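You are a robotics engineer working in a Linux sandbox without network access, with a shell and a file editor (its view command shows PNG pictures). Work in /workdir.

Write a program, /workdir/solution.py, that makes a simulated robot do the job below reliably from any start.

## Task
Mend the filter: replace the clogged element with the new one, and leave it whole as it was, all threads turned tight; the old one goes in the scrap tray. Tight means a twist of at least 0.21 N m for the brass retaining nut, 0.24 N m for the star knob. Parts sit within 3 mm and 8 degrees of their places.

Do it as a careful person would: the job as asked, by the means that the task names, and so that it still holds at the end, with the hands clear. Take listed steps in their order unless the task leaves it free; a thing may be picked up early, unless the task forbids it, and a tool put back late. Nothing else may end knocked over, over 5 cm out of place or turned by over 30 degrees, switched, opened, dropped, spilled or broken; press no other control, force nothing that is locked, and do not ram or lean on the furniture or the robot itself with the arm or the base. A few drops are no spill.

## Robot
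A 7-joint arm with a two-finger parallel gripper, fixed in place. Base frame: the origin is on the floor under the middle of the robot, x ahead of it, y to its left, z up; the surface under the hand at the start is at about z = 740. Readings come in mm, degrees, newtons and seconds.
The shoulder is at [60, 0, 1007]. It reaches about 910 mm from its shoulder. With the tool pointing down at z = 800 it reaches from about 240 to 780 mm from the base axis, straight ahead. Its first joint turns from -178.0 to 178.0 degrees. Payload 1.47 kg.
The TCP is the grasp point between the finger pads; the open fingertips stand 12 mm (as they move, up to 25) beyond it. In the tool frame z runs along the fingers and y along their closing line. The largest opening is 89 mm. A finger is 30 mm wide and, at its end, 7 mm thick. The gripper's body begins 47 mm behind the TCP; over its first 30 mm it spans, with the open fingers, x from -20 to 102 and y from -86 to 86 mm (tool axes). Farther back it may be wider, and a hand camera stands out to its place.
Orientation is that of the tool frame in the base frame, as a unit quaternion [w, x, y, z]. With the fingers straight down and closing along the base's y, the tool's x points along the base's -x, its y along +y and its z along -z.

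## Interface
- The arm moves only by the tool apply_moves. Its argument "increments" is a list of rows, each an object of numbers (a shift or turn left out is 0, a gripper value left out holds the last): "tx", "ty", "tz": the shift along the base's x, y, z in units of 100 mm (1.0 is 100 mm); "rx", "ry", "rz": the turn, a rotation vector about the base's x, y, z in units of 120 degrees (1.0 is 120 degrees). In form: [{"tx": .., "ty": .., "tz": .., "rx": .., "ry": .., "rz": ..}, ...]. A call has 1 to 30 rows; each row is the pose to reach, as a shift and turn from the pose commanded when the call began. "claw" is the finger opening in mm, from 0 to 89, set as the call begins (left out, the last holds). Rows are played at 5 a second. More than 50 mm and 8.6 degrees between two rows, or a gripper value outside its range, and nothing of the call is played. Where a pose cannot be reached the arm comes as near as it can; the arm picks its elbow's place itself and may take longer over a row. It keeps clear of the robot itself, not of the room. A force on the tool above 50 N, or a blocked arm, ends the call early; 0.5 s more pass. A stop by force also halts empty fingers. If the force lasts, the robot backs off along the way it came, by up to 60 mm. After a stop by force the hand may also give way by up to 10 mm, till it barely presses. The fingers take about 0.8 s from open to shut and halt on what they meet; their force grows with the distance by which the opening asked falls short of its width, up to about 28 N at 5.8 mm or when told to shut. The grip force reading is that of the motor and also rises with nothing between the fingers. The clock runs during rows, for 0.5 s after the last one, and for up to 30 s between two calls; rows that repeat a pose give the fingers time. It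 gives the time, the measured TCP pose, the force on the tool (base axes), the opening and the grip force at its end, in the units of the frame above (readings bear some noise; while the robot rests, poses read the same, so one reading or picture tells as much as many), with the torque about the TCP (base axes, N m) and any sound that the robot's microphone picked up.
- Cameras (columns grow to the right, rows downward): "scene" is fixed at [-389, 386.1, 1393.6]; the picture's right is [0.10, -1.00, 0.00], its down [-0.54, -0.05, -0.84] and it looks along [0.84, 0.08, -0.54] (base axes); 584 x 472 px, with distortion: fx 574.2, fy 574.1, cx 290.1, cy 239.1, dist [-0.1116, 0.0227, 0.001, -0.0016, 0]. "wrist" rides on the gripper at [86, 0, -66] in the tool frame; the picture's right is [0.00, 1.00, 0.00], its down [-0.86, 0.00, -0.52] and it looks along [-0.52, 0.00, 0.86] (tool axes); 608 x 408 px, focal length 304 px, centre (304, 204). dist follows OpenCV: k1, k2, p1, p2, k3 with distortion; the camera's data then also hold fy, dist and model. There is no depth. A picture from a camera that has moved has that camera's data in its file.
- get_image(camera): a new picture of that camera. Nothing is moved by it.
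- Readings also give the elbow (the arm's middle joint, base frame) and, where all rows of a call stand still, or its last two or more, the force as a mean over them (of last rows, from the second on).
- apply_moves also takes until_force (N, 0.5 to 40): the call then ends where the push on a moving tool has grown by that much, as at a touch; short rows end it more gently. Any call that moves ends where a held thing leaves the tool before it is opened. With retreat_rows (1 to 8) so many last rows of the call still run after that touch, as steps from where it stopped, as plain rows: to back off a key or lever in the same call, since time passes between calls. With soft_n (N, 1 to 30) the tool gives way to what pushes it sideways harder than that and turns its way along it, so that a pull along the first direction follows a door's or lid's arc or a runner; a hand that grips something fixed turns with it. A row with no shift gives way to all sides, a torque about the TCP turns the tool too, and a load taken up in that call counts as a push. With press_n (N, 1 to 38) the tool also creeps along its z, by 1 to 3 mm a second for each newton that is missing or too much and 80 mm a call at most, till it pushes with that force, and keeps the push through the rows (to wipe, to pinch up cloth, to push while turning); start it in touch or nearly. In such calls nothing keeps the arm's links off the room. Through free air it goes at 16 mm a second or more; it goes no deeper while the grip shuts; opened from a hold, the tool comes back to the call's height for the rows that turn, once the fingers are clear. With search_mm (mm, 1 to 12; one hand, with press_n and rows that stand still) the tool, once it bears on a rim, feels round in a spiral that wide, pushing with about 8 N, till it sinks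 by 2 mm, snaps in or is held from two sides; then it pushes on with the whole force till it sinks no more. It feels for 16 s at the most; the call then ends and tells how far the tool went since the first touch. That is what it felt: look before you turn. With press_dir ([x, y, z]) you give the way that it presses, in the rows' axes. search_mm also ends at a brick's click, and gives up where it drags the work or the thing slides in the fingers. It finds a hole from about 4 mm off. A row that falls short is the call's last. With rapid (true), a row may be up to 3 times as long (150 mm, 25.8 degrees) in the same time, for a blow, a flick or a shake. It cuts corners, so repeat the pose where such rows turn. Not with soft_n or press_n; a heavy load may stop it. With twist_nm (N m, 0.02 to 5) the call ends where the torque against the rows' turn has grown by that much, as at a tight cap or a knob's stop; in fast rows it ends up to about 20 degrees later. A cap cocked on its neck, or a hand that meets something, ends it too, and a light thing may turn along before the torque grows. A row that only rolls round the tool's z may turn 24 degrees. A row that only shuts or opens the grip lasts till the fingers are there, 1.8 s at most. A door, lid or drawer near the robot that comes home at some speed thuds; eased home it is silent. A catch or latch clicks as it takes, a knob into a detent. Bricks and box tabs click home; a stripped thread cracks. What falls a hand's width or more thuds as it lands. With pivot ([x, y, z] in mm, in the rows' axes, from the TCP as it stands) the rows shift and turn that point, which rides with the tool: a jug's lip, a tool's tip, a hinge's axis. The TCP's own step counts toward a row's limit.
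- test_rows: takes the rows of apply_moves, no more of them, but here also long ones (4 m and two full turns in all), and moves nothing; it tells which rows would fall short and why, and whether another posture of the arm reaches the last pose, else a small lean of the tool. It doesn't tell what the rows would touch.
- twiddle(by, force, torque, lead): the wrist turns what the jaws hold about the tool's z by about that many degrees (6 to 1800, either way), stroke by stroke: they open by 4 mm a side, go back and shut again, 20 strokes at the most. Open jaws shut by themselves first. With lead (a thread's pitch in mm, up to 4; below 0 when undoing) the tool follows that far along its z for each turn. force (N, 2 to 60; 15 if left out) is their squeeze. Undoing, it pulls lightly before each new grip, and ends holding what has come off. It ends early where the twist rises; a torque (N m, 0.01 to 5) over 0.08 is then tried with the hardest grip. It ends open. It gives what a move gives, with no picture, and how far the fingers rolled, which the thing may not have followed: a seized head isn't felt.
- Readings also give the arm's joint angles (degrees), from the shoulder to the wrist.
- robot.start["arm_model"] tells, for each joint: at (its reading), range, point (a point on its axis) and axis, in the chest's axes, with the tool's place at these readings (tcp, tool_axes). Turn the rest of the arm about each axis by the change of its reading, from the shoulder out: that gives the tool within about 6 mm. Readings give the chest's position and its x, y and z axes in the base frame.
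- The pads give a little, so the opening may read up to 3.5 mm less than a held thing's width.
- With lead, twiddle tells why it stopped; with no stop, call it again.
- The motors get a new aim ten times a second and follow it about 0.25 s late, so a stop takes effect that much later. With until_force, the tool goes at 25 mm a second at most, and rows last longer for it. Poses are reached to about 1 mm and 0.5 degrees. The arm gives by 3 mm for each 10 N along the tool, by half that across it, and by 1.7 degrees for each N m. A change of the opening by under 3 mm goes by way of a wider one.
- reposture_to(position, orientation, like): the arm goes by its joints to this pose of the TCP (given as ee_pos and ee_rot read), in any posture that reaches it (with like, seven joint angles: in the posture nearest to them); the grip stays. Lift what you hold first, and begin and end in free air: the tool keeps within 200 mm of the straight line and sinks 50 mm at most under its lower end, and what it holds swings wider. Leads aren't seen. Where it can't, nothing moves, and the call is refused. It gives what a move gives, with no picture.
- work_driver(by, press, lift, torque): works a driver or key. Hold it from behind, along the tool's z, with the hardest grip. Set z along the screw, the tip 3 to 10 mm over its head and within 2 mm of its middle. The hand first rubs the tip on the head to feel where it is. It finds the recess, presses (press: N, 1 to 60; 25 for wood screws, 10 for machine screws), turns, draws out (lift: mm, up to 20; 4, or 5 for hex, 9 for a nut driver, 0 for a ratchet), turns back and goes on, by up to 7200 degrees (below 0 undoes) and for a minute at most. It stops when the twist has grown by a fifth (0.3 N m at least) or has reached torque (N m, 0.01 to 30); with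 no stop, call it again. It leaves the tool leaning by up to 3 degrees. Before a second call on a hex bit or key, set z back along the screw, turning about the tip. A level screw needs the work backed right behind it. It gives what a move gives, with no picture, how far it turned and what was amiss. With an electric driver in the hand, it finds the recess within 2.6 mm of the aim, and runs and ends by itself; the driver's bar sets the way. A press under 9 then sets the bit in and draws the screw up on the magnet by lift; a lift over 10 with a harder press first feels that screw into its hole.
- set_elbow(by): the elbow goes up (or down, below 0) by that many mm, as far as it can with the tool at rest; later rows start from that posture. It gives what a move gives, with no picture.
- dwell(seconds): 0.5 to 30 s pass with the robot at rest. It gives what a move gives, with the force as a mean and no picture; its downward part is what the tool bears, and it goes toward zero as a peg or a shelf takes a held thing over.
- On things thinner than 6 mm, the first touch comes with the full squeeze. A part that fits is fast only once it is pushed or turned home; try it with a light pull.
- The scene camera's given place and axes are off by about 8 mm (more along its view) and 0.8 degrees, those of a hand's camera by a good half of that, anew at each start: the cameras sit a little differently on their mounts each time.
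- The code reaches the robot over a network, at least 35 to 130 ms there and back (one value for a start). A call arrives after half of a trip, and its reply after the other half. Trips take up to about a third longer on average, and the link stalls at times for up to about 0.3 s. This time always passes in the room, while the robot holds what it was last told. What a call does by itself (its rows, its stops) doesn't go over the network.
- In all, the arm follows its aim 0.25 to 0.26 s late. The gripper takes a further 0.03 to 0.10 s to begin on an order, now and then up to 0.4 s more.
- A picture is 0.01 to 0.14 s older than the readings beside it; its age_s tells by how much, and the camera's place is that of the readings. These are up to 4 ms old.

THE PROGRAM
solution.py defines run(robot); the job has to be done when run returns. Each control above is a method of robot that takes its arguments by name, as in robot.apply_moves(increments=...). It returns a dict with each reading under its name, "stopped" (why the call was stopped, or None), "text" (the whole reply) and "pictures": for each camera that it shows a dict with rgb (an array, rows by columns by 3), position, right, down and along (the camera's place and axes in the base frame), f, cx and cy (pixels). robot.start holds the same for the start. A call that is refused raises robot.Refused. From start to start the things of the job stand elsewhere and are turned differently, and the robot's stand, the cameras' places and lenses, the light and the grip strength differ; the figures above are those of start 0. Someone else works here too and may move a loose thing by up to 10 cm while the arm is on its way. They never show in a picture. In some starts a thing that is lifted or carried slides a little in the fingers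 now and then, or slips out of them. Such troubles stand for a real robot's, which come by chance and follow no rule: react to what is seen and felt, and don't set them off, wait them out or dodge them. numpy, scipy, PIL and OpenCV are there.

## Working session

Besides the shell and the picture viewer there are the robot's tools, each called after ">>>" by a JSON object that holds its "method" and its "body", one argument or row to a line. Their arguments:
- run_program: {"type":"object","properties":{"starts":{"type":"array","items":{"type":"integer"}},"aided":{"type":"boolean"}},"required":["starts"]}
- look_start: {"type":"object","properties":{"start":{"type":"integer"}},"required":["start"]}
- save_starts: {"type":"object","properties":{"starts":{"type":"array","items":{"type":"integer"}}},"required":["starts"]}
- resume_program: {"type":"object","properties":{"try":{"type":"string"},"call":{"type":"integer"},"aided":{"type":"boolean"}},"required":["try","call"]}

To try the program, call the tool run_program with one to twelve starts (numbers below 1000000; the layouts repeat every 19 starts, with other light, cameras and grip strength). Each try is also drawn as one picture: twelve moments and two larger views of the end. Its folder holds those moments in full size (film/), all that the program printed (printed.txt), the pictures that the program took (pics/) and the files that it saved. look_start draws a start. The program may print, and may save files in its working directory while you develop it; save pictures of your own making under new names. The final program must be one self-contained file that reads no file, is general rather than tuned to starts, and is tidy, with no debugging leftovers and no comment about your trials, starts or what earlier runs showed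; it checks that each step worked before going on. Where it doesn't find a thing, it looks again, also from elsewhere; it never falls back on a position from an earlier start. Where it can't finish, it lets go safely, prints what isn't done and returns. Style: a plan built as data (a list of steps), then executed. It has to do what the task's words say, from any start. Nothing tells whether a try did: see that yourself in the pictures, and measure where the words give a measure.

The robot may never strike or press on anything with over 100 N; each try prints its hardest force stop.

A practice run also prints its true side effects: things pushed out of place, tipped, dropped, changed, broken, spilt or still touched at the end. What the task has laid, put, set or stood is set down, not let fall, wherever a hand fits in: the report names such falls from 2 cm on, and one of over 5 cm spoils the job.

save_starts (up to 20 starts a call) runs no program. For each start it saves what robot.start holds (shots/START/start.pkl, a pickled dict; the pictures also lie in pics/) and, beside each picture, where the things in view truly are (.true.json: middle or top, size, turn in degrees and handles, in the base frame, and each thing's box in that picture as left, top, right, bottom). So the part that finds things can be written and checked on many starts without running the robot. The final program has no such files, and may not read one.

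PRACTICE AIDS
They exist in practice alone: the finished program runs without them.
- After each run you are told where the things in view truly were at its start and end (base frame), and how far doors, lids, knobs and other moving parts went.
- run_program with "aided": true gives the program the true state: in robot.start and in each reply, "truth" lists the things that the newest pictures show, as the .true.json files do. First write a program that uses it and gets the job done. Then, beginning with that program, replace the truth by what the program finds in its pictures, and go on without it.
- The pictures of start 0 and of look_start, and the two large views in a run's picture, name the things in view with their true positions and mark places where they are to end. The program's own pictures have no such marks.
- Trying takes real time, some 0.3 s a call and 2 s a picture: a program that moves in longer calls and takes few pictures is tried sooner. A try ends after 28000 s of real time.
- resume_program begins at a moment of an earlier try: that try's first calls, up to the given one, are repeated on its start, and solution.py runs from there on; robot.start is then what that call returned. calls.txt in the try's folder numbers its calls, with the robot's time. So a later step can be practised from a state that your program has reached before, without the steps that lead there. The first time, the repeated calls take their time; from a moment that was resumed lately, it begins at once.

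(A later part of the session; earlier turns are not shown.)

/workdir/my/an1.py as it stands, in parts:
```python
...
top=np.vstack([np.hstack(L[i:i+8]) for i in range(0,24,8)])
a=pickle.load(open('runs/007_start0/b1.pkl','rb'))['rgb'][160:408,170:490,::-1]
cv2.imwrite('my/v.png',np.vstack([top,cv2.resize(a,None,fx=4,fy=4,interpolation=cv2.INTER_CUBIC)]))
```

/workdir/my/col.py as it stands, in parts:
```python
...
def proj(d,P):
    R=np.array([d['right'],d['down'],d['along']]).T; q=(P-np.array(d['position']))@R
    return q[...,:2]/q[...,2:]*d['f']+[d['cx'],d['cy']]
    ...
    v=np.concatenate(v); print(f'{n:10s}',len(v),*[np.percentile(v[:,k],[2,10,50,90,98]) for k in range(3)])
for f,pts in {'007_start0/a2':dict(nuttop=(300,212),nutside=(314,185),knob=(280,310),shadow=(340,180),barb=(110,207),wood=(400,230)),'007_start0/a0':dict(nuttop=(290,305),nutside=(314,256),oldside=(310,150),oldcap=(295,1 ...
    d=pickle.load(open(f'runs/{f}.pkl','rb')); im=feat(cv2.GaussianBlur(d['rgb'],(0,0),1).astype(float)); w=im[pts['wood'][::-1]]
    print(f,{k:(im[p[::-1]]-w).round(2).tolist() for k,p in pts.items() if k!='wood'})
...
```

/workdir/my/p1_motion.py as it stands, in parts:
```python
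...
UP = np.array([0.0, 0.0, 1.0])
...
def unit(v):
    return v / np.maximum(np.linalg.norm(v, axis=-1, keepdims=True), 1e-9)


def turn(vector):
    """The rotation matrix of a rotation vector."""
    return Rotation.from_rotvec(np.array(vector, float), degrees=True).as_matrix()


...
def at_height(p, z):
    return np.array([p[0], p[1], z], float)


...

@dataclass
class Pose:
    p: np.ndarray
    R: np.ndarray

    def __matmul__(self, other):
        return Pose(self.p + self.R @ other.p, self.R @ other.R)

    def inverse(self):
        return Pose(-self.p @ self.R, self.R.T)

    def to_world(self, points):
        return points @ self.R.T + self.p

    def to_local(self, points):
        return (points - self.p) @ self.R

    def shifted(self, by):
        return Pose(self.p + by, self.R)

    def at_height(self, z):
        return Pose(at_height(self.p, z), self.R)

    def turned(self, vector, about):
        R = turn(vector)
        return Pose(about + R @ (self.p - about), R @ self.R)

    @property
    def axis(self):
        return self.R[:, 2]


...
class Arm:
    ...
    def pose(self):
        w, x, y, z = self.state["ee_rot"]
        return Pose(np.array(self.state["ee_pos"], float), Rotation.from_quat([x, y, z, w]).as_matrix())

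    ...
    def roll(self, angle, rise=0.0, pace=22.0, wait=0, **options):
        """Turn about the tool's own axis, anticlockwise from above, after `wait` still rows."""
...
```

View /workdir/my/v.png

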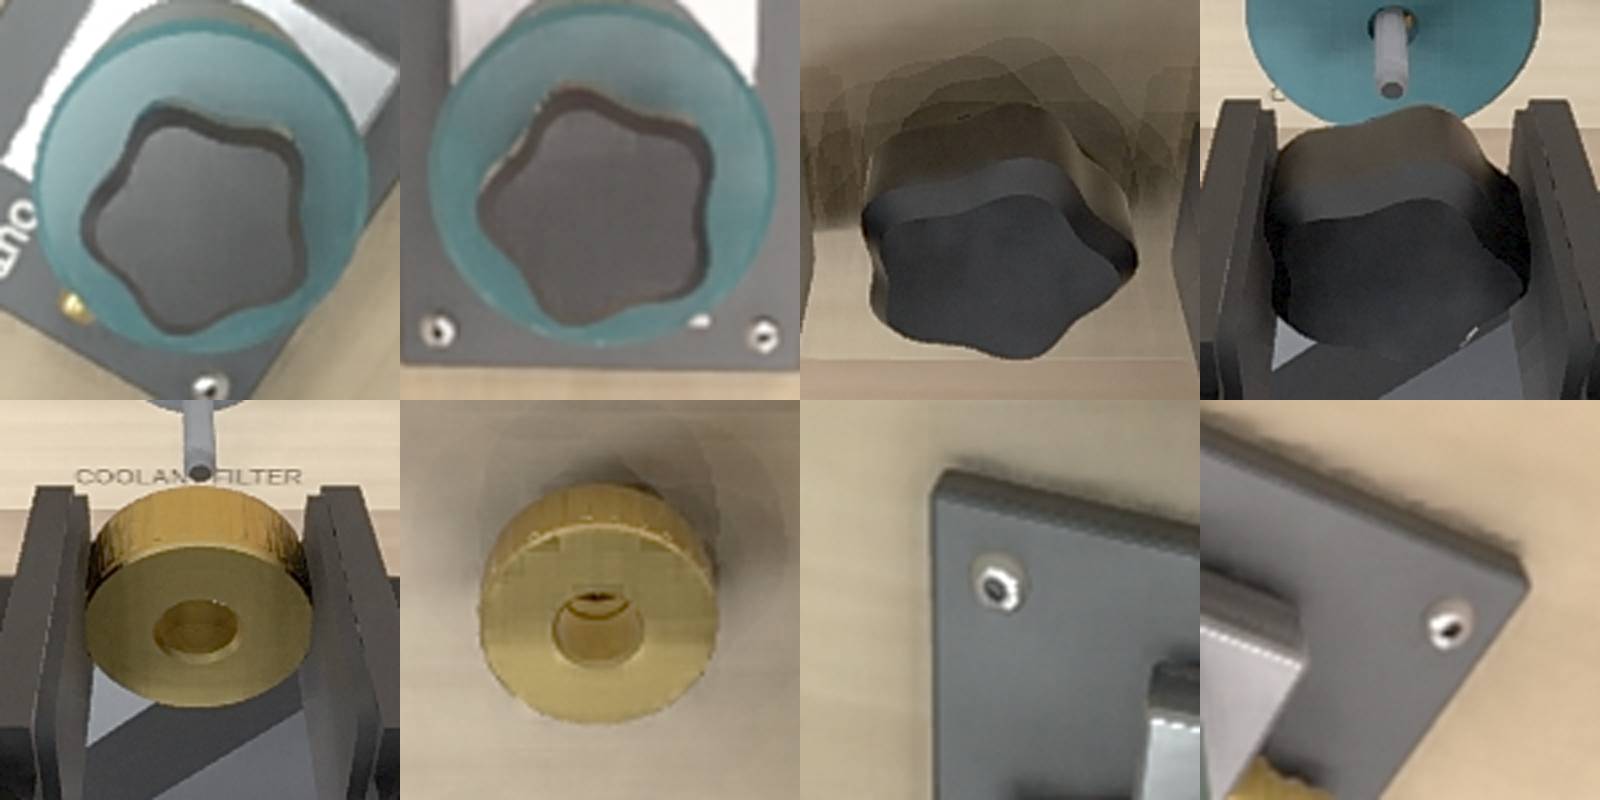

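```bash
cd /workdir; python3 - <<'E'
s=open('my/p1_motion.py').read()
old=s[s.index('@dataclass\nclass Pose'):s.index('    def shifted')]
new='''@dataclass
class Pose:
    """A position and a rotation matrix; many poses at once have shapes (n, 1, 3) and (n, 3, 3)."""
    p: np.ndarray
    R: np.ndarray

    @staticmethod
    def of(vector):
        """From six numbers, or rows of six: a shift and a rotation vector."""
        vector = np.asarray(vector, float)
        return Pose(vector[:3] if vector.ndim == 1 else vector[:, None, :3], turn(vector[..., 3:]))

    def __getitem__(self, i):
        return Pose(self.p[i, 0] if np.isscalar(i) else self.p[i], self.R[i])

    def __matmul__(self, other):
        return Pose(self.to_world(other.p), self.R @ other.R)

    def inverse(self):
        return Pose(-self.p @ self.R, self.R.swapaxes(-1, -2))

    def to_world(self, points):
        return points @ self.R.swapaxes(-1, -2) + self.p

    def to_local(self, points):
        return (points - self.p) @ self.R

'''
s=s.replace(old,new).replace("return self.R[:, 2]","return self.R[..., 2]")
open('my/p1_motion.py','w').write(s)
E
cat > my/p2_vision.py <<'E'


# ---------------------------------------------------------------------------------------------
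# Pictures, and fitting solids to them
# ---------------------------------------------------------------------------------------------

def ramp(x, zero, one):
    return np.clip((x - zero) / (one - zero), 0, 1)


def camera_pose(picture):
    axes = np.array([picture["right"], picture["down"], picture["along"]], float).T
    return Pose(np.array(picture["position"], float), Rotation.from_matrix(axes).as_matrix())


def lookup(image, pixels):
    """Interpolated values of an image at an array of pixels."""
    flat = np.clip(pixels, -10, 5000).astype(np.float32).reshape(-1, pixels.shape[-2], 2)
    values = cv2.remap(image, flat, None, cv2.INTER_LINEAR)
    return values.reshape(pixels.shape[:-1] + image.shape[2:])


class View:
    """A picture with its camera's pose. Colours are judged against the wood that it shows."""

    def __init__(self, picture, camera, tool=None):
        self.camera, self.tool = camera, tool
        self.focal = np.array([picture["f"], picture.get("fy", picture["f"])])
        self.centre = np.array([picture["cx"], picture["cy"]])
        self.distortion = picture.get("dist", (0, 0))[:2]
        r, g, b = cv2.split(np.log(cv2.GaussianBlur(picture["rgb"].astype(np.float32), (0, 0), 0.7) + 10))
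        light, warm, green = (r + g + b) / 3, r - b, g - r
        wood = (light > np.median(light) - 0.2) & (abs(warm - 0.48) < 0.25) & (abs(green + 0.17) < 0.13)
        if wood.mean() < 0.01:
            wood = light >= np.median(light)
        light, warm, green = (x - np.median(x[wood]) for x in (light, warm, green))
        self.tone = np.dstack([light, 1.5 * warm, 1.5 * green])
        neutral = ramp(warm, -0.12, -0.24) * ramp(green, 0.33, 0.24)
        self.colours = {
            "wood": ramp(abs(warm), 0.28, 0.16) * ramp(abs(green), 0.2, 0.12),
            "grey": neutral * ramp(light, 0.15, -0.15),
            "paper": neutral * ramp(light, -0.45, -0.2),
            "teal": ramp(green, 0.2, 0.3) * ramp(warm, -0.25, -0.4),
            "yellow": ramp(warm, 0.15, 0.32) * ramp(green, -0.4, -0.28),
            "red": ramp(green, -0.3, -0.45),
            "brown": ramp(light, -0.9, -1.3) * ramp(warm, 0.4, 0.25) * ramp(green, 0.12, 0.04),
        }
        self.clear = np.zeros_like(light)
        self.clear[3:-3, 3:-3] = 1

    def pixels(self, points):
        """Project points given in the camera's frame."""
        flat = points[..., :2] / np.maximum(points[..., 2:], 1)
        k1, k2 = self.distortion
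        if k1:
            r2 = np.minimum((flat ** 2).sum(-1, keepdims=True), 1)
            flat = flat * (1 + k1 * r2 + k2 * r2 ** 2)
        return flat * self.focal + self.centre

    def blank_out(self, points):
        """Mark as hidden what lies behind the convex body with these corners."""
        corners = self.pixels(self.camera.to_local(points)).round().astype(np.int32)
        cv2.fillConvexPoly(self.clear, cv2.convexHull(corners), 0)

    def colour(self, names):
        return np.max([self.colours[name] for name in set(names)], axis=0)

    def contrast(self, own, pixels, across):
        """How strong an edge of a thing with the colour map `own` is at the pixels."""
        a, b = pixels - across, pixels + across
        step = np.linalg.norm(lookup(self.tone, a) - lookup(self.tone, b), axis=-1)
        return step * np.maximum(lookup(own, a), lookup(own, b))


def circle(radius, n=40, lobes=0.0):
    angle = np.arange(n) * 2 * np.pi / n
    return (radius - lobes * (1 - np.cos(5 * angle)) / 2)[:, None] * np.c_[np.cos(angle), np.sin(angle)]


def rectangle(length, width, n=12):
    corners = np.array([[1, -1], [1, 1], [-1, 1], [-1, -1], [1, -1]]) * [length / 2, width / 2]
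    return np.concatenate([np.linspace(a, b, n, endpoint=False) for a, b in zip(corners, corners[1:])])


class Solid:
    """A nearly convex body as sample points on its faces and edges.

    `profile` lists, from foot to top, the scale of the outline, its height and the colour of the
    band that starts there. `rings` are circles drawn on the ends: radius, height, and 1 or -1 for
    the way that they face.
    """

    def __init__(self, outline, profile, rings=()):
        levels, bands = [], []
        for (s0, z0, colour), (s1, z1, _) in zip(profile, profile[1:]):
            n = max(1, round(abs(z1 - z0) / 12))
            levels += list(np.linspace((s0, z0), (s1, z1), n, endpoint=False))
            bands += [colour] * n
        grid = np.array([np.c_[outline * s, np.full(len(outline), z)] for s, z in levels + [profile[-1][:2]]])
        around = np.roll(grid, -1, 1) - grid
        middles = grid + around / 2
        areas = np.cross((around[1:] + around[:-1]) / 2, np.diff(middles, axis=0))
        self.faces, self.areas = ((middles[1:] + middles[:-1]) / 2).reshape(-1, 3), areas.reshape(-1, 3)
        self.colours = np.repeat(bands, len(outline))
        edges = [(middles[1:-1], around[1:-1], areas[:-1], areas[1:]),
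                 ((grid[1:] + grid[:-1]) / 2, np.diff(grid, axis=0), np.roll(areas, 1, 1), areas)]
        edges = np.concatenate([np.stack(e, -2).reshape(-1, 4, 3) for e in edges])
        edges = edges[np.linalg.norm(unit(edges[:, 2]) - unit(edges[:, 3]), axis=1) > 0.01]
        for radius, z, way in rings:
            n = int(np.clip(2 * radius, 16, 40))
            ring = np.c_[circle(radius, n), np.full(n, z)]
            along = np.cross(UP, ring) * 2 * np.pi / n
            edges = np.concatenate([edges, np.stack([ring, along, 0 * ring + way * UP, 0 * ring], 1)])
        self.points, self.along, self.left, self.right = edges.swapaxes(0, 1)

    def contour(self, view, relative):
        """For poses in the camera's frame: the visible edges' numbers, pixels, normals and lengths."""
        eye = relative.inverse().p
        left, right = (eye @ n.T > (self.points * n).sum(1) for n in (self.left, self.right))
        seen = (left != right).reshape(eye.shape[:-2] + (-1,))
        which = np.argsort(~seen, axis=-1, kind="stable")[..., :seen.sum(-1).max()]
        pixels = view.pixels(relative.to_world(self.points[which]))
        along = view.pixels(relative.to_world(self.points[which] + 0.1 * self.along[which])) - pixels
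        lengths = 10 * np.linalg.norm(along, axis=-1) * np.take_along_axis(seen, which, -1)
        return which, pixels, unit(along[..., ::-1] * [1, -1]), lengths

    def match(self, view, poses, slack):
        """For many poses: how well the picture shows this body there (0 to 1), give or take
        `slack`, and the share of the body that is in sight."""
        relative = view.camera.inverse() @ poses
        _, pixels, normals, lengths = self.contour(view, relative)
        width = np.maximum(1.2, slack * view.focal[0] / np.linalg.norm(relative.p, axis=-1, keepdims=True))
        contrast = view.contrast(view.colour(self.colours), pixels, normals * width)
        lengths = lengths * lookup(view.clear, pixels)
        edge = (lengths * np.tanh(contrast / 0.45)).sum(1) / (lengths.sum(1) + 5)
        pixels = view.pixels(relative.to_world(self.faces))
        areas = np.maximum(relative.inverse().p[:, 0] @ self.areas.T - (self.faces * self.areas).sum(1), 0)
        open_areas = areas * lookup(view.clear, pixels)
        fill = sum((open_areas * lookup(view.colours[c], pixels))[:, self.colours == c].sum(1)
                   for c in set(self.colours)) / (open_areas.sum(1) + 1e-6)
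        return edge * fill, open_areas.sum(1) / (areas.sum(1) + 1e-6)


def climb(score, seeds, spread, rounds=5, keep=10, brood=25):
    """Random search for the best row of numbers, starting from the best seeds. `score` takes rows
    and a coarseness that falls from 1 as the search narrows. Returns that row and its score."""
    random = np.random.default_rng(0)
    rows = np.array(seeds, float)
    for i in range(rounds + 1):
        coarseness = 0.65 ** i
        values = np.concatenate([score(rows[k:k + 400], coarseness) for k in range(0, len(rows), 400)])
        best = rows[np.argsort(-values)[:keep]]
        young = np.repeat(best, brood, 0)
        rows = np.concatenate([best, young + random.normal(size=young.shape) * spread * coarseness])
    return best[0], values.max()


def fit_edges(solids, views, relative, spread, reaches=(4, 3, 2)):
    """Lay the solids' contours on the pictures' edges. `relative(x, view)` gives the solids' pose in
    a camera's frame; x is expected within `spread` of zero. Returns x and the share that fits."""
    x, spread = np.zeros(len(spread)), np.array(spread, float)
    for reach in reaches:
        offsets = np.arange(-reach, reach + 0.01, 0.2)
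        marks = []
        for view in views:
            for solid in solids:
                which, pixels, normals, lengths = solid.contour(view, relative(x, view))
                if len(which) == 0:
                    continue
                lines = pixels[:, None] + offsets[:, None] * normals[:, None]
                contrast = view.contrast(view.colour(solid.colours), lines, normals[:, None])
                peak = (contrast * (1 - 0.3 * (offsets / reach) ** 2)).argmax(1)
                weight = np.minimum(lengths / 4, 1) * lookup(view.clear, lines).min(1)
                trust = ramp(contrast.max(1), 0.04, 0.3) * (abs(offsets[peak]) < reach - 0.1)
                marks.append((view, solid.points[which], lines[np.arange(len(peak)), peak], normals, weight, trust))

        def misses(y):
            return np.concatenate([((view.pixels(relative(y, view).to_world(points)) - edge) * normals).sum(1)
                                   for view, points, edge, normals, _, _ in marks])

        weight, trust = (np.concatenate([mark[i] for mark in marks]) for i in (4, 5))
        for _ in range(4):
            miss = misses(x)
            slopes = np.array([misses(x + 0.01 * step) - miss for step in np.diag(spread)]).T / 0.01
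            w = weight * trust / (1 + (miss / (0.3 * reach)) ** 2)
            x -= spread * np.linalg.solve(slopes.T * w @ slopes + np.eye(len(x)), slopes.T * w @ miss + x / spread)
    return x, (weight * (trust > 0.1) * (abs(misses(x)) < 1.2)).sum() / (weight.sum() + 1e-6)
E
cat > my/tlib.py <<'E'
import pickle,glob,sys,time,json
for f in ('p1_motion','p2_vision'): exec(open(f'/workdir/my/{f}.py').read())
np.set_printoptions(precision=2,suppress=True,linewidth=170)
def draw(im,view,solid,pose,sc,col=(0,255,0)):
    which,px,n,l=solid.contour(view,view.camera.inverse()@pose)
    for p,m in zip(px,n):
        t=m[::-1]*[1,-1]*1.0
        cv2.line(im,tuple((((p-t)+.5)*sc*16-8).astype(int)),tuple((((p+t)+.5)*sc*16-8).astype(int)),col,1,cv2.LINE_AA,4)
    return px
def crop(rgb,view,items,size=400,gamma=.7):
    px=np.concatenate([s.contour(view,view.camera.inverse()@p)[1] for s,p in items]); px=np.clip(px,0,[607,407]); c=(px.min(0)+px.max(0))/2; w=(px.max(0)-px.min(0)).max()/2+14
    sc=size/2/w
    im=cv2.resize((255*(rgb[:,:,::-1]/255.)**gamma).astype(np.uint8),None,fx=sc,fy=sc,interpolation=cv2.INTER_CUBIC)
    for (s,p),col in zip(items,[(0,255,0),(0,0,255),(255,0,255),(255,255,0)]*3): draw(im,view,s,p,sc,col)
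    return cv2.getRectSubPix(im,(size,size),tuple(map(float,(c*sc).round()+.5)))
def sheet(L,cols,name='my/v.png'):
    L=list(L)
    while len(L)%cols: L.append(np.zeros_like(L[0]))
    cv2.imwrite(name,np.vstack([np.hstack(L[i:i+cols]) for i in range(0,len(L),cols)]))
E
cat > my/t1.py <<'E'
exec(open('my/tlib.py').read())
PLATE=Solid(rectangle(150,110),[(0.7,0,'grey'),(1,0,'grey'),(1,9.5,'grey'),(0.7,9.5,None)])
CAN=Solid(circle(29),[(0,32,'teal'),(1,32,'teal'),(1,120.5,'teal'),(.96,122,'teal'),(0.6,122,None)])
L=[]
for s in [1,2,3,4,5,7,8,9,10,14,16,18]:
    D=[pickle.load(open(f'runs/012_start{s}/c{i}.pkl','rb')) for i in range(6)]
    T=D[0]['truth']; F=at_height(T['filter cover']['centre'],758); yaw=T['filter kit board']['yaw']
    if yaw==-45: F[:2]=np.round(F[:2]/(50/2**.5))*(50/2**.5) if 0 else F[:2]
    B=Pose(F,turn(UP*yaw))
    mount=Pose(D[0]['p'],D[0]['R']).inverse()@camera_pose(D[0])
    V=[View(d,Pose(d['p'],d['R'])@mount,Pose(d['p'],d['R'])) for d in D]
    t=time.time()
    def rel(x,v): return (v.tool@mount@Pose.of(x[4:])).inverse()@B@Pose.of([*x[:3],0,0,x[3]])
    for solids in ([PLATE],[PLATE,CAN]):
        x,share=fit_edges(solids,V,rel,[5,5,5,2,5,5,5,.6,.6,.6],(14,8,4,3,2))
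        print(s,F,x[:4],x[4:],round(share,2),round(time.time()-t,2))
    if s in(2,9):
        for v,d in zip(V,D):
            v.camera=v.tool@mount@Pose.of(x[4:]); P=B@Pose.of([*x[:3],0,0,x[3]]); L.append(crop(d['rgb'],v,[(PLATE,P),(CAN,P)],450))
sheet(L,4)
E
python3 my/t1.py
```

```text
1 [440. 200. 758.] [-0.2  -0.22 -1.77  0.27] [ 6.34  0.41 -6.43 -0.17 -0.63 -0.44] 0.85 0.22
1 [440. 200. 758.] [-0.2  -0.28 -1.45  0.11] [ 5.7   0.65 -7.01 -0.14 -0.55 -0.22] 0.78 0.65
2 [311. 382. 758.] [ 0.32 -0.25  0.61  0.12] [-1.95 -2.3  -3.83 -0.21  0.24 -0.52] 0.84 0.16
2 [311. 382. 758.] [ 0.3  -0.21  0.11 -0.02] [-2.33 -2.1  -3.77 -0.14  0.27 -0.35] 0.78 0.48
3 [440. 100. 758.] [-0.24  0.01  0.02  0.05] [ 0.2  -0.44  7.34  0.18  0.52 -0.12] 0.86 0.2
3 [440. 100. 758.] [-0.22 -0.   -0.36 -0.02] [ 0.23 -1.03  7.15  0.1   0.5  -0.04] 0.77 0.58
4 [440. 100. 758.] [-0.17 -0.17  0.92  0.29] [ 0.36 -0.61  4.47  0.2  -0.16 -0.61] 0.85 0.18
4 [440. 100. 758.] [-0.14 -0.11  0.07  0.21] [ 0.01 -1.66  4.86  0.07 -0.12 -0.46] 0.75 0.53
5 [440. 100. 758.] [-0.15  0.03  0.74 -0.01] [ 4.97 -1.17 -4.59 -0.23 -0.25 -0.3 ] 0.86 0.19
5 [440. 100. 758.] [-0.13  0.02  0.48 -0.14] [ 4.72 -1.49 -4.81 -0.27 -0.24 -0.15] 0.75 0.52
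7 [276. 559. 758.] [ 0.12 -0.7   1.42 -0.04] [-3.77  4.88  4.77  0.31  0.05 -0.15] 0.87 0.17
7 [276. 559. 758.] [ 0.13 -0.63 -0.62 -0.  ] [-3.54  2.95  5.85  0.08  0.02 -0.21] 0.76 0.57
8 [240. 523. 758.] [ 0.18  0.4  -1.03  0.23] [ 1.7  -3.14 -2.86  0.22 -0.02 -0.45] 0.85 0.27
8 [240. 523. 758.] [ 0.18  0.42 -1.44  0.21] [ 2.   -3.26 -2.82  0.23 -0.08 -0.46] 0.78 0.75
9 [276. 488. 758.] [-0.16 -0.32  0.06  0.05] [ 1.89 -2.55  2.13  0.05 -0.24 -0.24] 0.84 0.27
9 [276. 488. 758.] [-0.15 -0.35 -0.45  0.  ] [ 2.06 -3.32  2.07 -0.05 -0.28 -0.2 ] 0.77 0.8
10 [170. 523. 758.] [-0.45 -0.03  0.96  0.23] [-0.07  3.26  0.87 -0.08  0.03 -0.65] 0.86 0.2
10 [170. 523. 758.] [-0.39 -0.06 -0.    0.33] [ 0.38  2.63  1.21 -0.12 -0.02 -0.81] 0.79 0.6
14 [205. 559. 758.] [ 0.28 -0.3   0.77 -0.17] [ 0.05  0.68 -3.79 -0.03  0.34 -0.03] 0.84 0.22
14 [205. 559. 758.] [ 0.33 -0.29  0.29 -0.08] [ 0.21  1.35 -3.82  0.1   0.32 -0.14] 0.79 0.66
16 [440. 150. 758.] [-0.11  0.    0.12 -0.06] [-3.05 -0.85 -4.29 -0.39 -0.19  0.07] 0.86 0.18
16 [440. 150. 758.] [-0.08 -0.13 -0.53  0.08] [-2.42 -1.12 -4.25 -0.4  -0.28 -0.11] 0.79 0.62
18 [311. 523. 758.] [-0.25  0.28 -0.33  0.23] [ 0.42 -0.51 -3.79  0.22  0.12 -0.18] 0.85 0.18
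18 [311. 523. 758.] [-0.19  0.24 -0.78  0.14] [ 0.39 -1.22 -3.88  0.12  0.11 -0.07] 0.76 0.55
```

View /workdir/my/v.png

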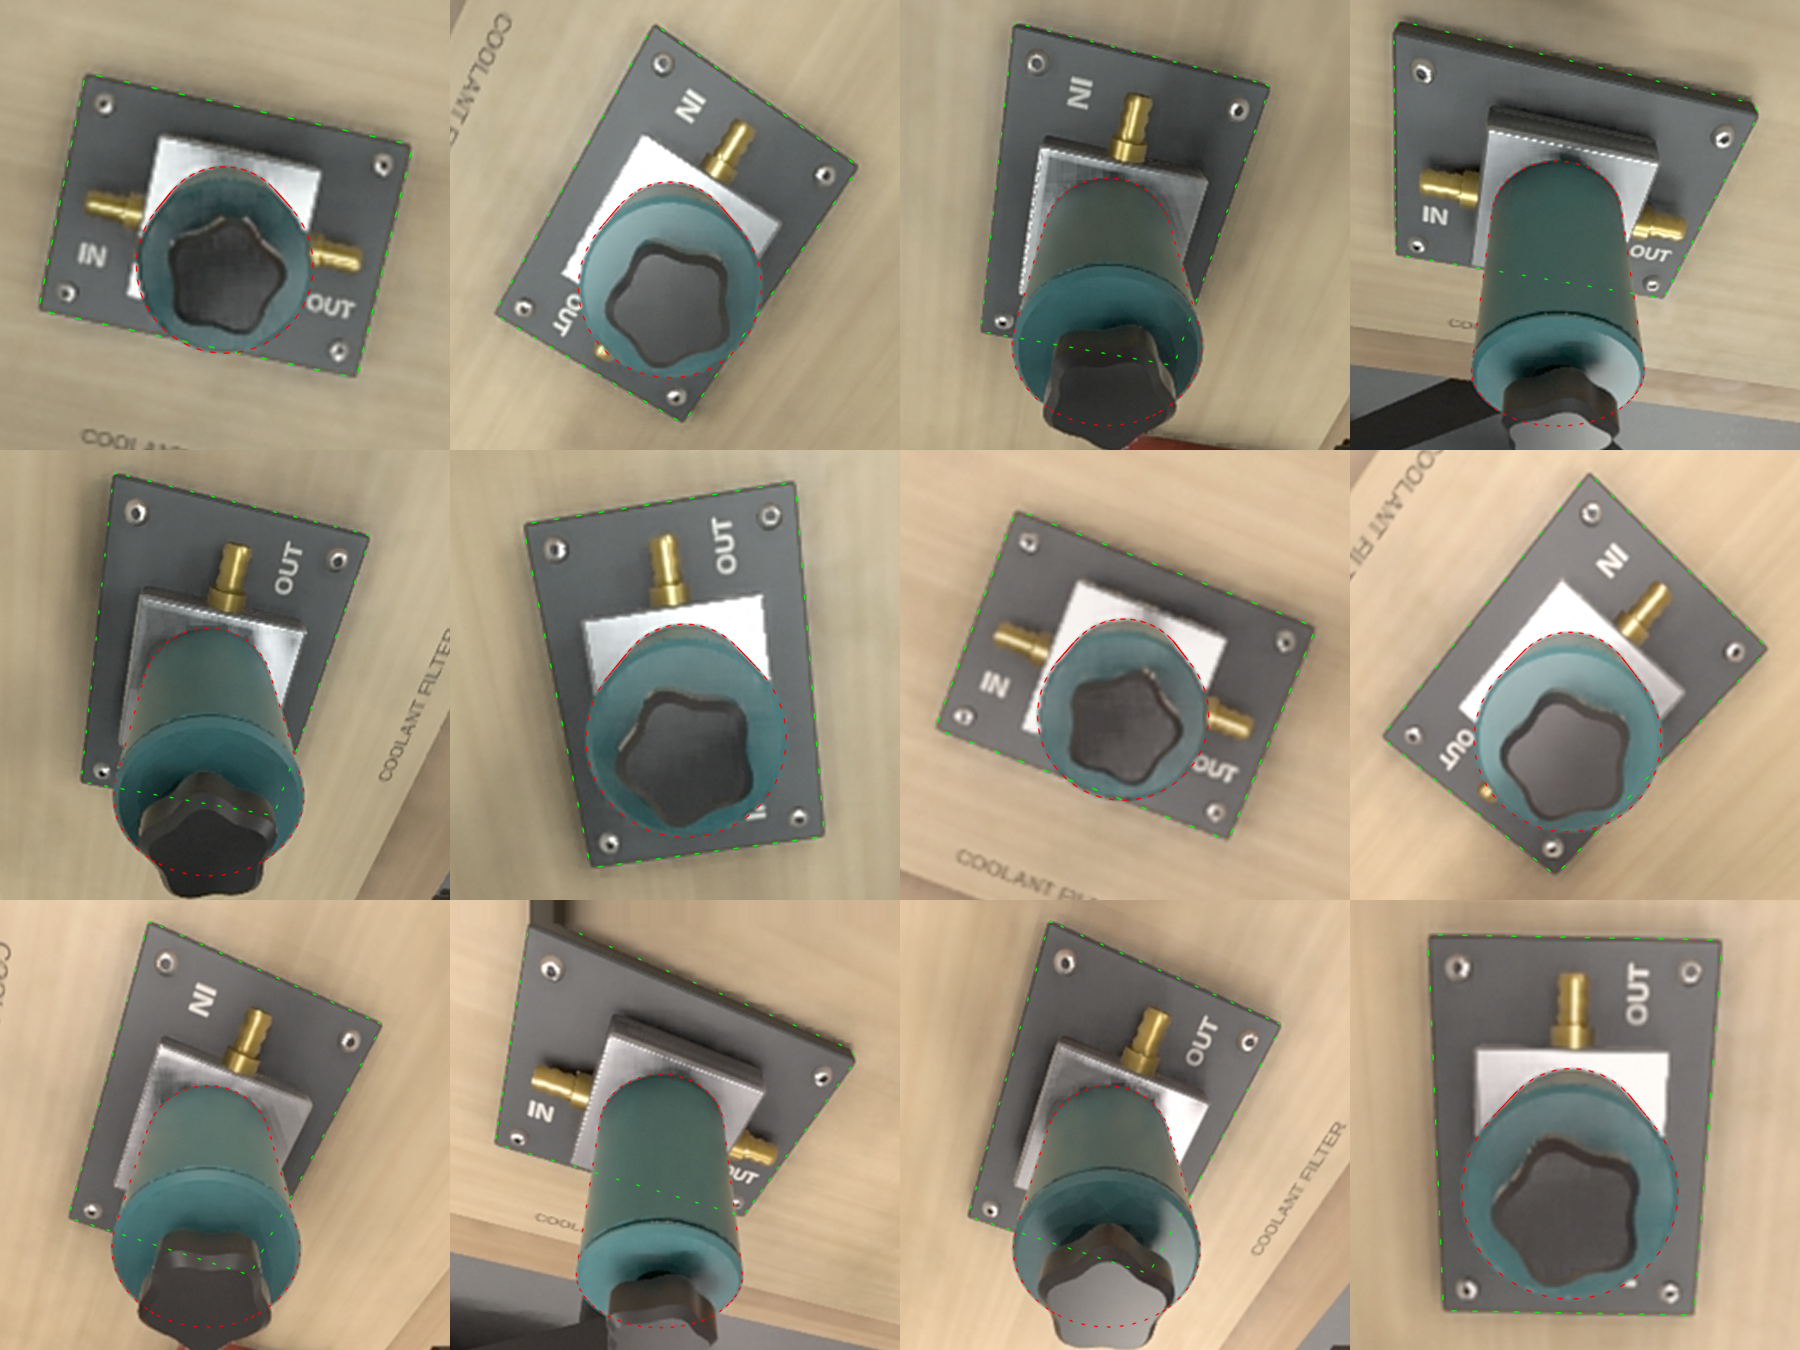

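```bash
cd /workdir; cat > my/t2.py <<'E'
exec(open('my/tlib.py').read())
from scipy.optimize import minimize
PLATE=Solid(rectangle(150,110),[(0.7,0,'grey'),(1,0,'grey'),(1,9.5,'grey'),(0.7,9.5,None)])
CAN=Solid(circle(29),[(0,32,'teal'),(1,32,'teal'),(1,120.5,'teal'),(.96,122,'teal'),(0.6,122,None)])
def knob(q): return Solid(circle(q[0],40,q[1]),[(0,q[2],'grey'),(1,q[2],'grey'),(1,q[3],'grey'),(q[4],23,'grey'),(0,23,None)])
CAL={}; data=[]
for s in [1,2,3,4,5,7,8,9,10,14,16,18]:
    D=[pickle.load(open(f'runs/012_start{s}/c{i}.pkl','rb')) for i in range(6)]
    T=D[0]['truth']; F=at_height(T['filter cover']['centre'],758); yaw=T['filter kit board']['yaw']
    B=Pose(F,turn(UP*yaw))
    mount=Pose(D[0]['p'],D[0]['R']).inverse()@camera_pose(D[0])
    V=[View(d,Pose(d['p'],d['R'])@mount,Pose(d['p'],d['R'])) for d in D]
    def rel(x,v): return (v.tool@mount@Pose.of(x[4:])).inverse()@B@Pose.of([*x[:3],0,0,x[3]])
    x,share=fit_edges([PLATE,CAN],V,rel,[5,5,.1,.05,5,5,5,.6,.6,.6],(14,8,4,3,2))
    B=B@Pose.of([*x[:3],0,0,x[3]]); M=mount@Pose.of(x[4:]); CAL[s]=(B.p,B.R,M.p,M.R)
    for v in V: v.camera=v.tool@M
    K=knob([18,3,9,20.5,.9]); sp=np.arange(0,72,1.5); P=B@Pose.of([[0,0,122,0,0,a] for a in sp])
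    sc=sum(K.match(v,P,.5)[0] for v in V[1:]); print(s,sp[sc.argmax()],sc.max()/5,sc.min()/5)
    data+=[(v,P[np.array([sc.argmax()])],d) for v,d in zip(V[1:],D[1:])]
pickle.dump(CAL,open('my/cal.pkl','wb'))
def edge(S,v,P):
    _,px,n,l=S.contour(v,v.camera.inverse()@P); return (v.contrast(v.colour(S.colours),px,n)*l).sum()/l.sum()
def cost(q):
    S=knob(q); return -np.mean([edge(S,v,P) for v,P,d in data])
q0=np.array([18,3,9,20.5,.9]); r=minimize(cost,q0,method='Nelder-Mead',options=dict(initial_simplex=np.vstack([q0,q0+np.diag([.5,.5,1,1,.03])]),maxfev=200)); print(r.x,r.fun,cost(q0))
sheet([crop(d['rgb'],v,[(knob(r.x),P[0])],350) for v,P,d in data[5:10]+data[35:40]],5)
E
python3 my/t2.py
```

```text
1 19.5 0.6500640273196056 0.22741355684139367
2 18.0 0.6959908335413485 0.2310231375848494
3 18.0 0.6595774646177516 0.2217024248709852
4 19.5 0.621680153905841 0.23563045918456355
5 18.0 0.6636639624869496 0.2412701972907915
7 18.0 0.6756430846445112 0.22711505284978925
8 18.0 0.6373485096207137 0.23021818651490583
9 18.0 0.6610953798723446 0.21527179763883866
10 16.5 0.6475664655053737 0.27184097171430777
14 19.5 0.7136826330499565 0.25272227862334845
16 18.0 0.6806244881674903 0.237944902147435
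18 18.0 0.6476629653722485 0.2199027483946064
[18.56  3.44  9.11 20.25  0.87] -0.43665664716490016 -0.40298374944031246
```

View /workdir/my/v.png

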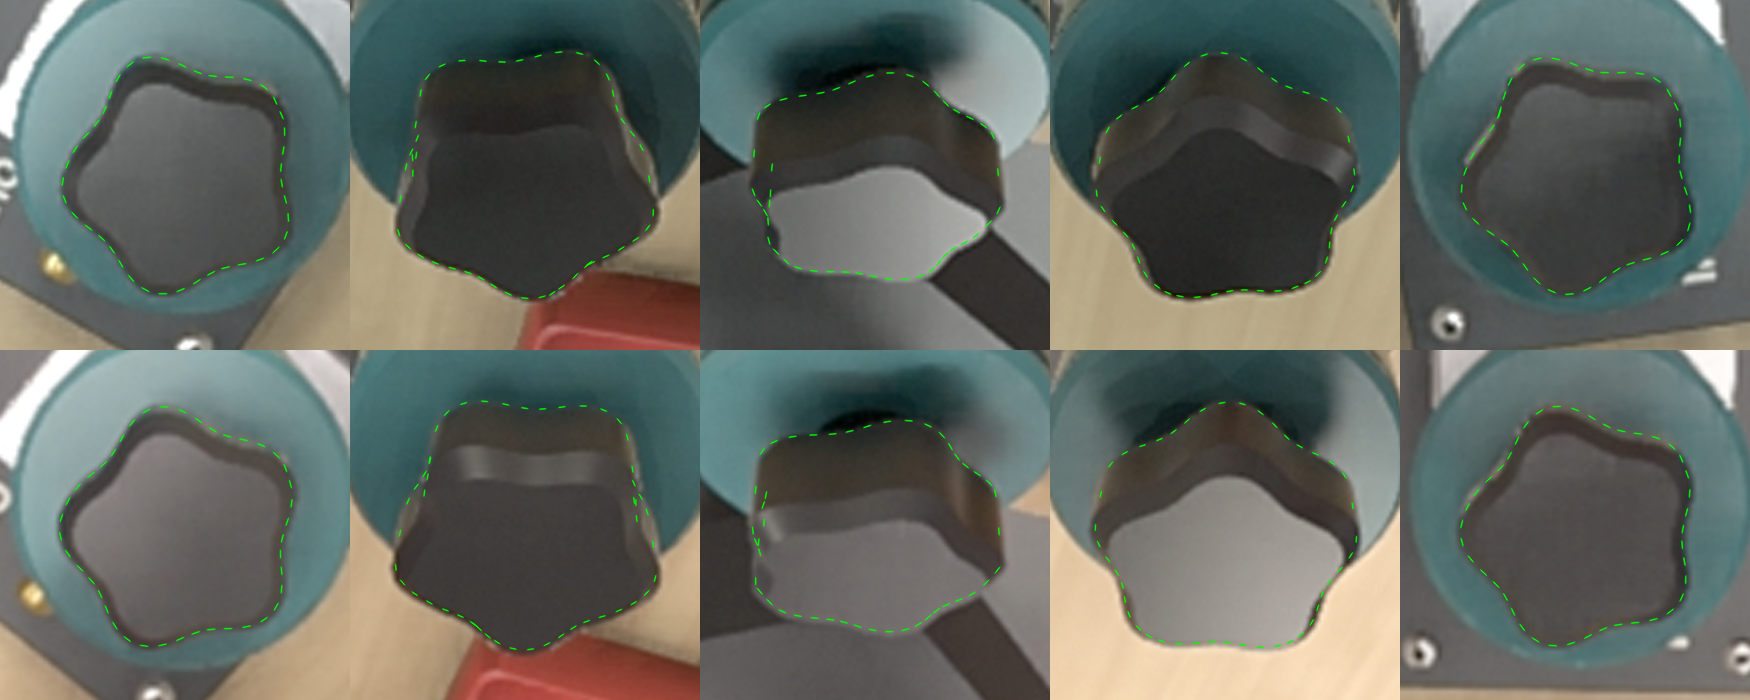

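```bash
cd /workdir; python3 - <<'E'
s=open('my/p2_vision.py').read()
s=s.replace('''"brown": ramp(light, -0.9, -1.3) * ramp(warm, 0.4, 0.25) * ramp(green, 0.12, 0.04),''','''"dark": ramp(light, -0.5, -0.9) * ramp(warm, 0.45, 0.3) * ramp(abs(green), 0.3, 0.2),''')
open('my/p2_vision.py','w').write(s)
E
cat > my/t3.py <<'E'
exec(open('my/tlib.py').read())
from scipy.optimize import minimize
PLATE=Solid(rectangle(150,110),[(0.7,0,'grey'),(1,0,'grey'),(1,9.5,'grey'),(0.7,9.5,None)])
fs=['005_start0/a0','005_start0/a2','005_start0/a7','007_start0/a0','007_start0/a2','007_start0/a5','007_start0/a7','007_start0/b0','007_start0/b1','008_start0/a2','008_start0/a4']+[f[5:-4] for f in sorted(glob.glob('runs/003_start0/*.pkl'))]
def load(f):
    d=pickle.load(open(f'runs/{f}.pkl','rb')); return d
D=[load(f) for f in fs]; print(fs)
B=Pose(np.array([240.3,452.6,758]),turn(UP*-45))
mount=Pose(D[0]['p'],D[0]['R']).inverse()@camera_pose(D[0])
V=[View(d,Pose(d['p'],d['R'])@mount,Pose(d['p'],d['R'])) for d in D]
def rel(x,v): return (v.tool@mount@Pose.of(x[4:])).inverse()@B@Pose.of([*x[:3],0,0,x[3]])
x,share=fit_edges([PLATE],V,rel,[5,5,.1,.05,5,5,5,.6,.6,.6],(14,8,4,3,2)); print(x,share)
B=B@Pose.of([*x[:3],0,0,x[3]]); M=mount@Pose.of(x[4:]); CAL=pickle.load(open('my/cal.pkl','rb')); CAL[0]=(B.p,B.R,M.p,M.R); pickle.dump(CAL,open('my/cal.pkl','wb'))
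def view(f):
    d=load(f); s=int(f.split('/')[0].split('start')[1]); T=Pose(d['p'],d['R']); return View(d,T@Pose(*CAL[s][2:]),T),d
def edge(S,v,P):
    _,px,n,l=S.contour(v,v.camera.inverse()@P); l=l*lookup(v.clear,px); return (np.tanh(v.contrast(v.colour(S.colours),px,n)/.5)*l).sum()/l.sum()
def tr(d,name):
    T=d['truth']
    if isinstance(T,dict): return T[name]
    return [t for t in T if t['name']==name and 'centre' in t][0]
def run(name,make,q0,dq,files,h):
    items=[]
    for f in files:
        v,d=view(f); t=tr(d,name); P=Pose(np.array(t['centre'])-UP*h/2,np.eye(3)); P.p[2]=round(t['foot_top_z'][0]); items.append([v,d,P])
    q=np.array(q0,float)
    for it in range(2):
        S=make(q)
        for I in items:
            v,d,P=I; x,sh=fit_edges([S],[v],lambda x,v:v.camera.inverse()@P.shifted(x),[2,2,.2]); I[2]=P.shifted(x)
            if it==0: print(name,x,round(sh,2))
        r=minimize(lambda q:-np.mean([edge(make(q),v,Pose(P.p[None,None],P.R[None])) for v,d,P in items]),q,method='Nelder-Mead',options=dict(initial_simplex=np.vstack([q,q+np.diag(dq)]),maxfev=150)); q=r.x; print(name,q,r.fun)
    return [crop(d['rgb'],v,[(make(q),P)],350) for v,d,P in items[:5]]
L=[]
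L+=run('element',lambda q:Solid(circle(q[0]),[(.3,0,'grey'),(1,0,'grey'),(1,4,'yellow'),(1,52,'grey'),(1,q[2],'grey'),(.3,56,None)],[(q[1],56,1)]),[20,5.3,56],[.4,.4,-.5],['008_start0/a2'][:0]+['008_start0/a0','008_start0/a1','012_start3/e1','012_start4/e1','012_start9/c4','012_start14/e1','012_start7/e1','012_start1/e1','012_start5/e1'],56)
L+=run('brass retaining nut',lambda q:Solid(circle(q[0]),[(.3,q[1],'yellow'),(1,q[1],'yellow'),(1,q[2],'yellow'),(q[3],17,'yellow'),(.3,17,None)],[(q[4],17,1)]),[16,4.5,16.2,.95,5.5],[.4,1,-.5,-.02,.4],['007_start0/a0','007_start0/a2','008_start0/a4','007_start0/b0','007_start0/a7'],17)
L+=run('filter cover',lambda q:Solid(circle(q[0]),[(.9,0,'teal'),(1,0,'teal'),(1,q[1],'teal'),(q[2],90,'teal'),(.15,90,None)],[(q[3],90,1)]),[29,88.5,.96,4],[.4,-1,-.02,.4],['005_start0/a7','010_start0/a0','010_start0/a1','010_start0/a2','007_start0/b0'],90)
sheet(L,5)
L=[]
for f in sorted(glob.glob('runs/011_start0/g*.pkl'))[:8]:
    v,d=view(f[5:-4]); g=d['gap']; im=np.ascontiguousarray((255*(d['rgb'][:,:,::-1]/255.)**.6).astype(np.uint8)); tip=25-13*(g/89)**2.2
    for sgn in(-1,1):
        pts=np.array([[x,sgn*(g/2+y),z] for x in(-15,15) for y,z in((0,tip),(8,tip),(0,tip-45),(20,tip-45))]); px=v.pixels(v.camera.to_local(v.tool.to_world(pts)))
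        cv2.polylines(im,[cv2.convexHull(px.round().astype(np.int32))],True,(0,255,0))
    cv2.putText(im,str(g),(5,220),0,.7,(0,0,255)); L.append(im[200:])
sheet(L,3,'my/v1.png')
E
python3 my/t3.py
```

```text
['005_start0/a0', '005_start0/a2', '005_start0/a7', '007_start0/a0', '007_start0/a2', '007_start0/a5', '007_start0/a7', '007_start0/b0', '007_start0/b1', '008_start0/a2', '008_start0/a4', '003_start0/a0', '003_start0/a1', '003_start0/a2', '003_start0/a3', '003_start0/a4', '003_start0/a5', '003_start0/b0', '003_start0/b0s', '003_start0/b1', '003_start0/c0', '003_start0/c1', '003_start0/c2']
[-0.01 -0.26  0.    0.01 -2.57 -1.74 -0.7  -0.06 -0.27  0.04] 0.7496273502620113
element [ 2.04 -0.85 -0.11] 0.68
element [-1.28  0.74 -0.04] 0.56
element [ 0.28  0.16 -0.05] 0.81
element [ 0.48  0.45 -0.03] 0.66
element [ 0.29  1.79 -0.  ] 0.6
element [ 0.27 -0.19 -0.03] 0.89
element [ 0.34 -0.53 -0.04] 0.83
element [ 0.09  0.6  -0.07] 0.79
element [ 0.57  0.21 -0.07] 0.8
element [19.4   5.37 56.91] -0.6329497999128617
element [19.3   5.36 57.13] -0.6447158704724498
brass retaining nut [ 0.15  0.49 -0.04] 0.73
brass retaining nut [ 0.86  0.69 -0.03] 0.87
brass retaining nut [ 0.87 -0.05 -0.03] 0.8
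brass retaining nut [ 0.38 -0.27 -0.01] 0.96
brass retaining nut [-0.48 -0.09  0.  ] 1.0
brass retaining nut [16.    4.52 15.65  0.95  6.13] -0.7379071918454252
brass retaining nut [16.05  4.76 15.32  0.95  6.16] -0.7402217765972585
filter cover [ 1.09  0.87 -0.09] 0.49
filter cover [ 1.46  1.31 -0.07] 0.46
filter cover [ 1.19  0.25 -0.18] 0.45
filter cover [ 1.28  1.18 -0.13] 0.56
filter cover [-1.74  0.5  -0.07] 0.59
filter cover [28.58 87.83  0.96  4.81] -0.43081906561296546
filter cover [28.67 88.21  0.95  4.93] -0.47895109406087577
```

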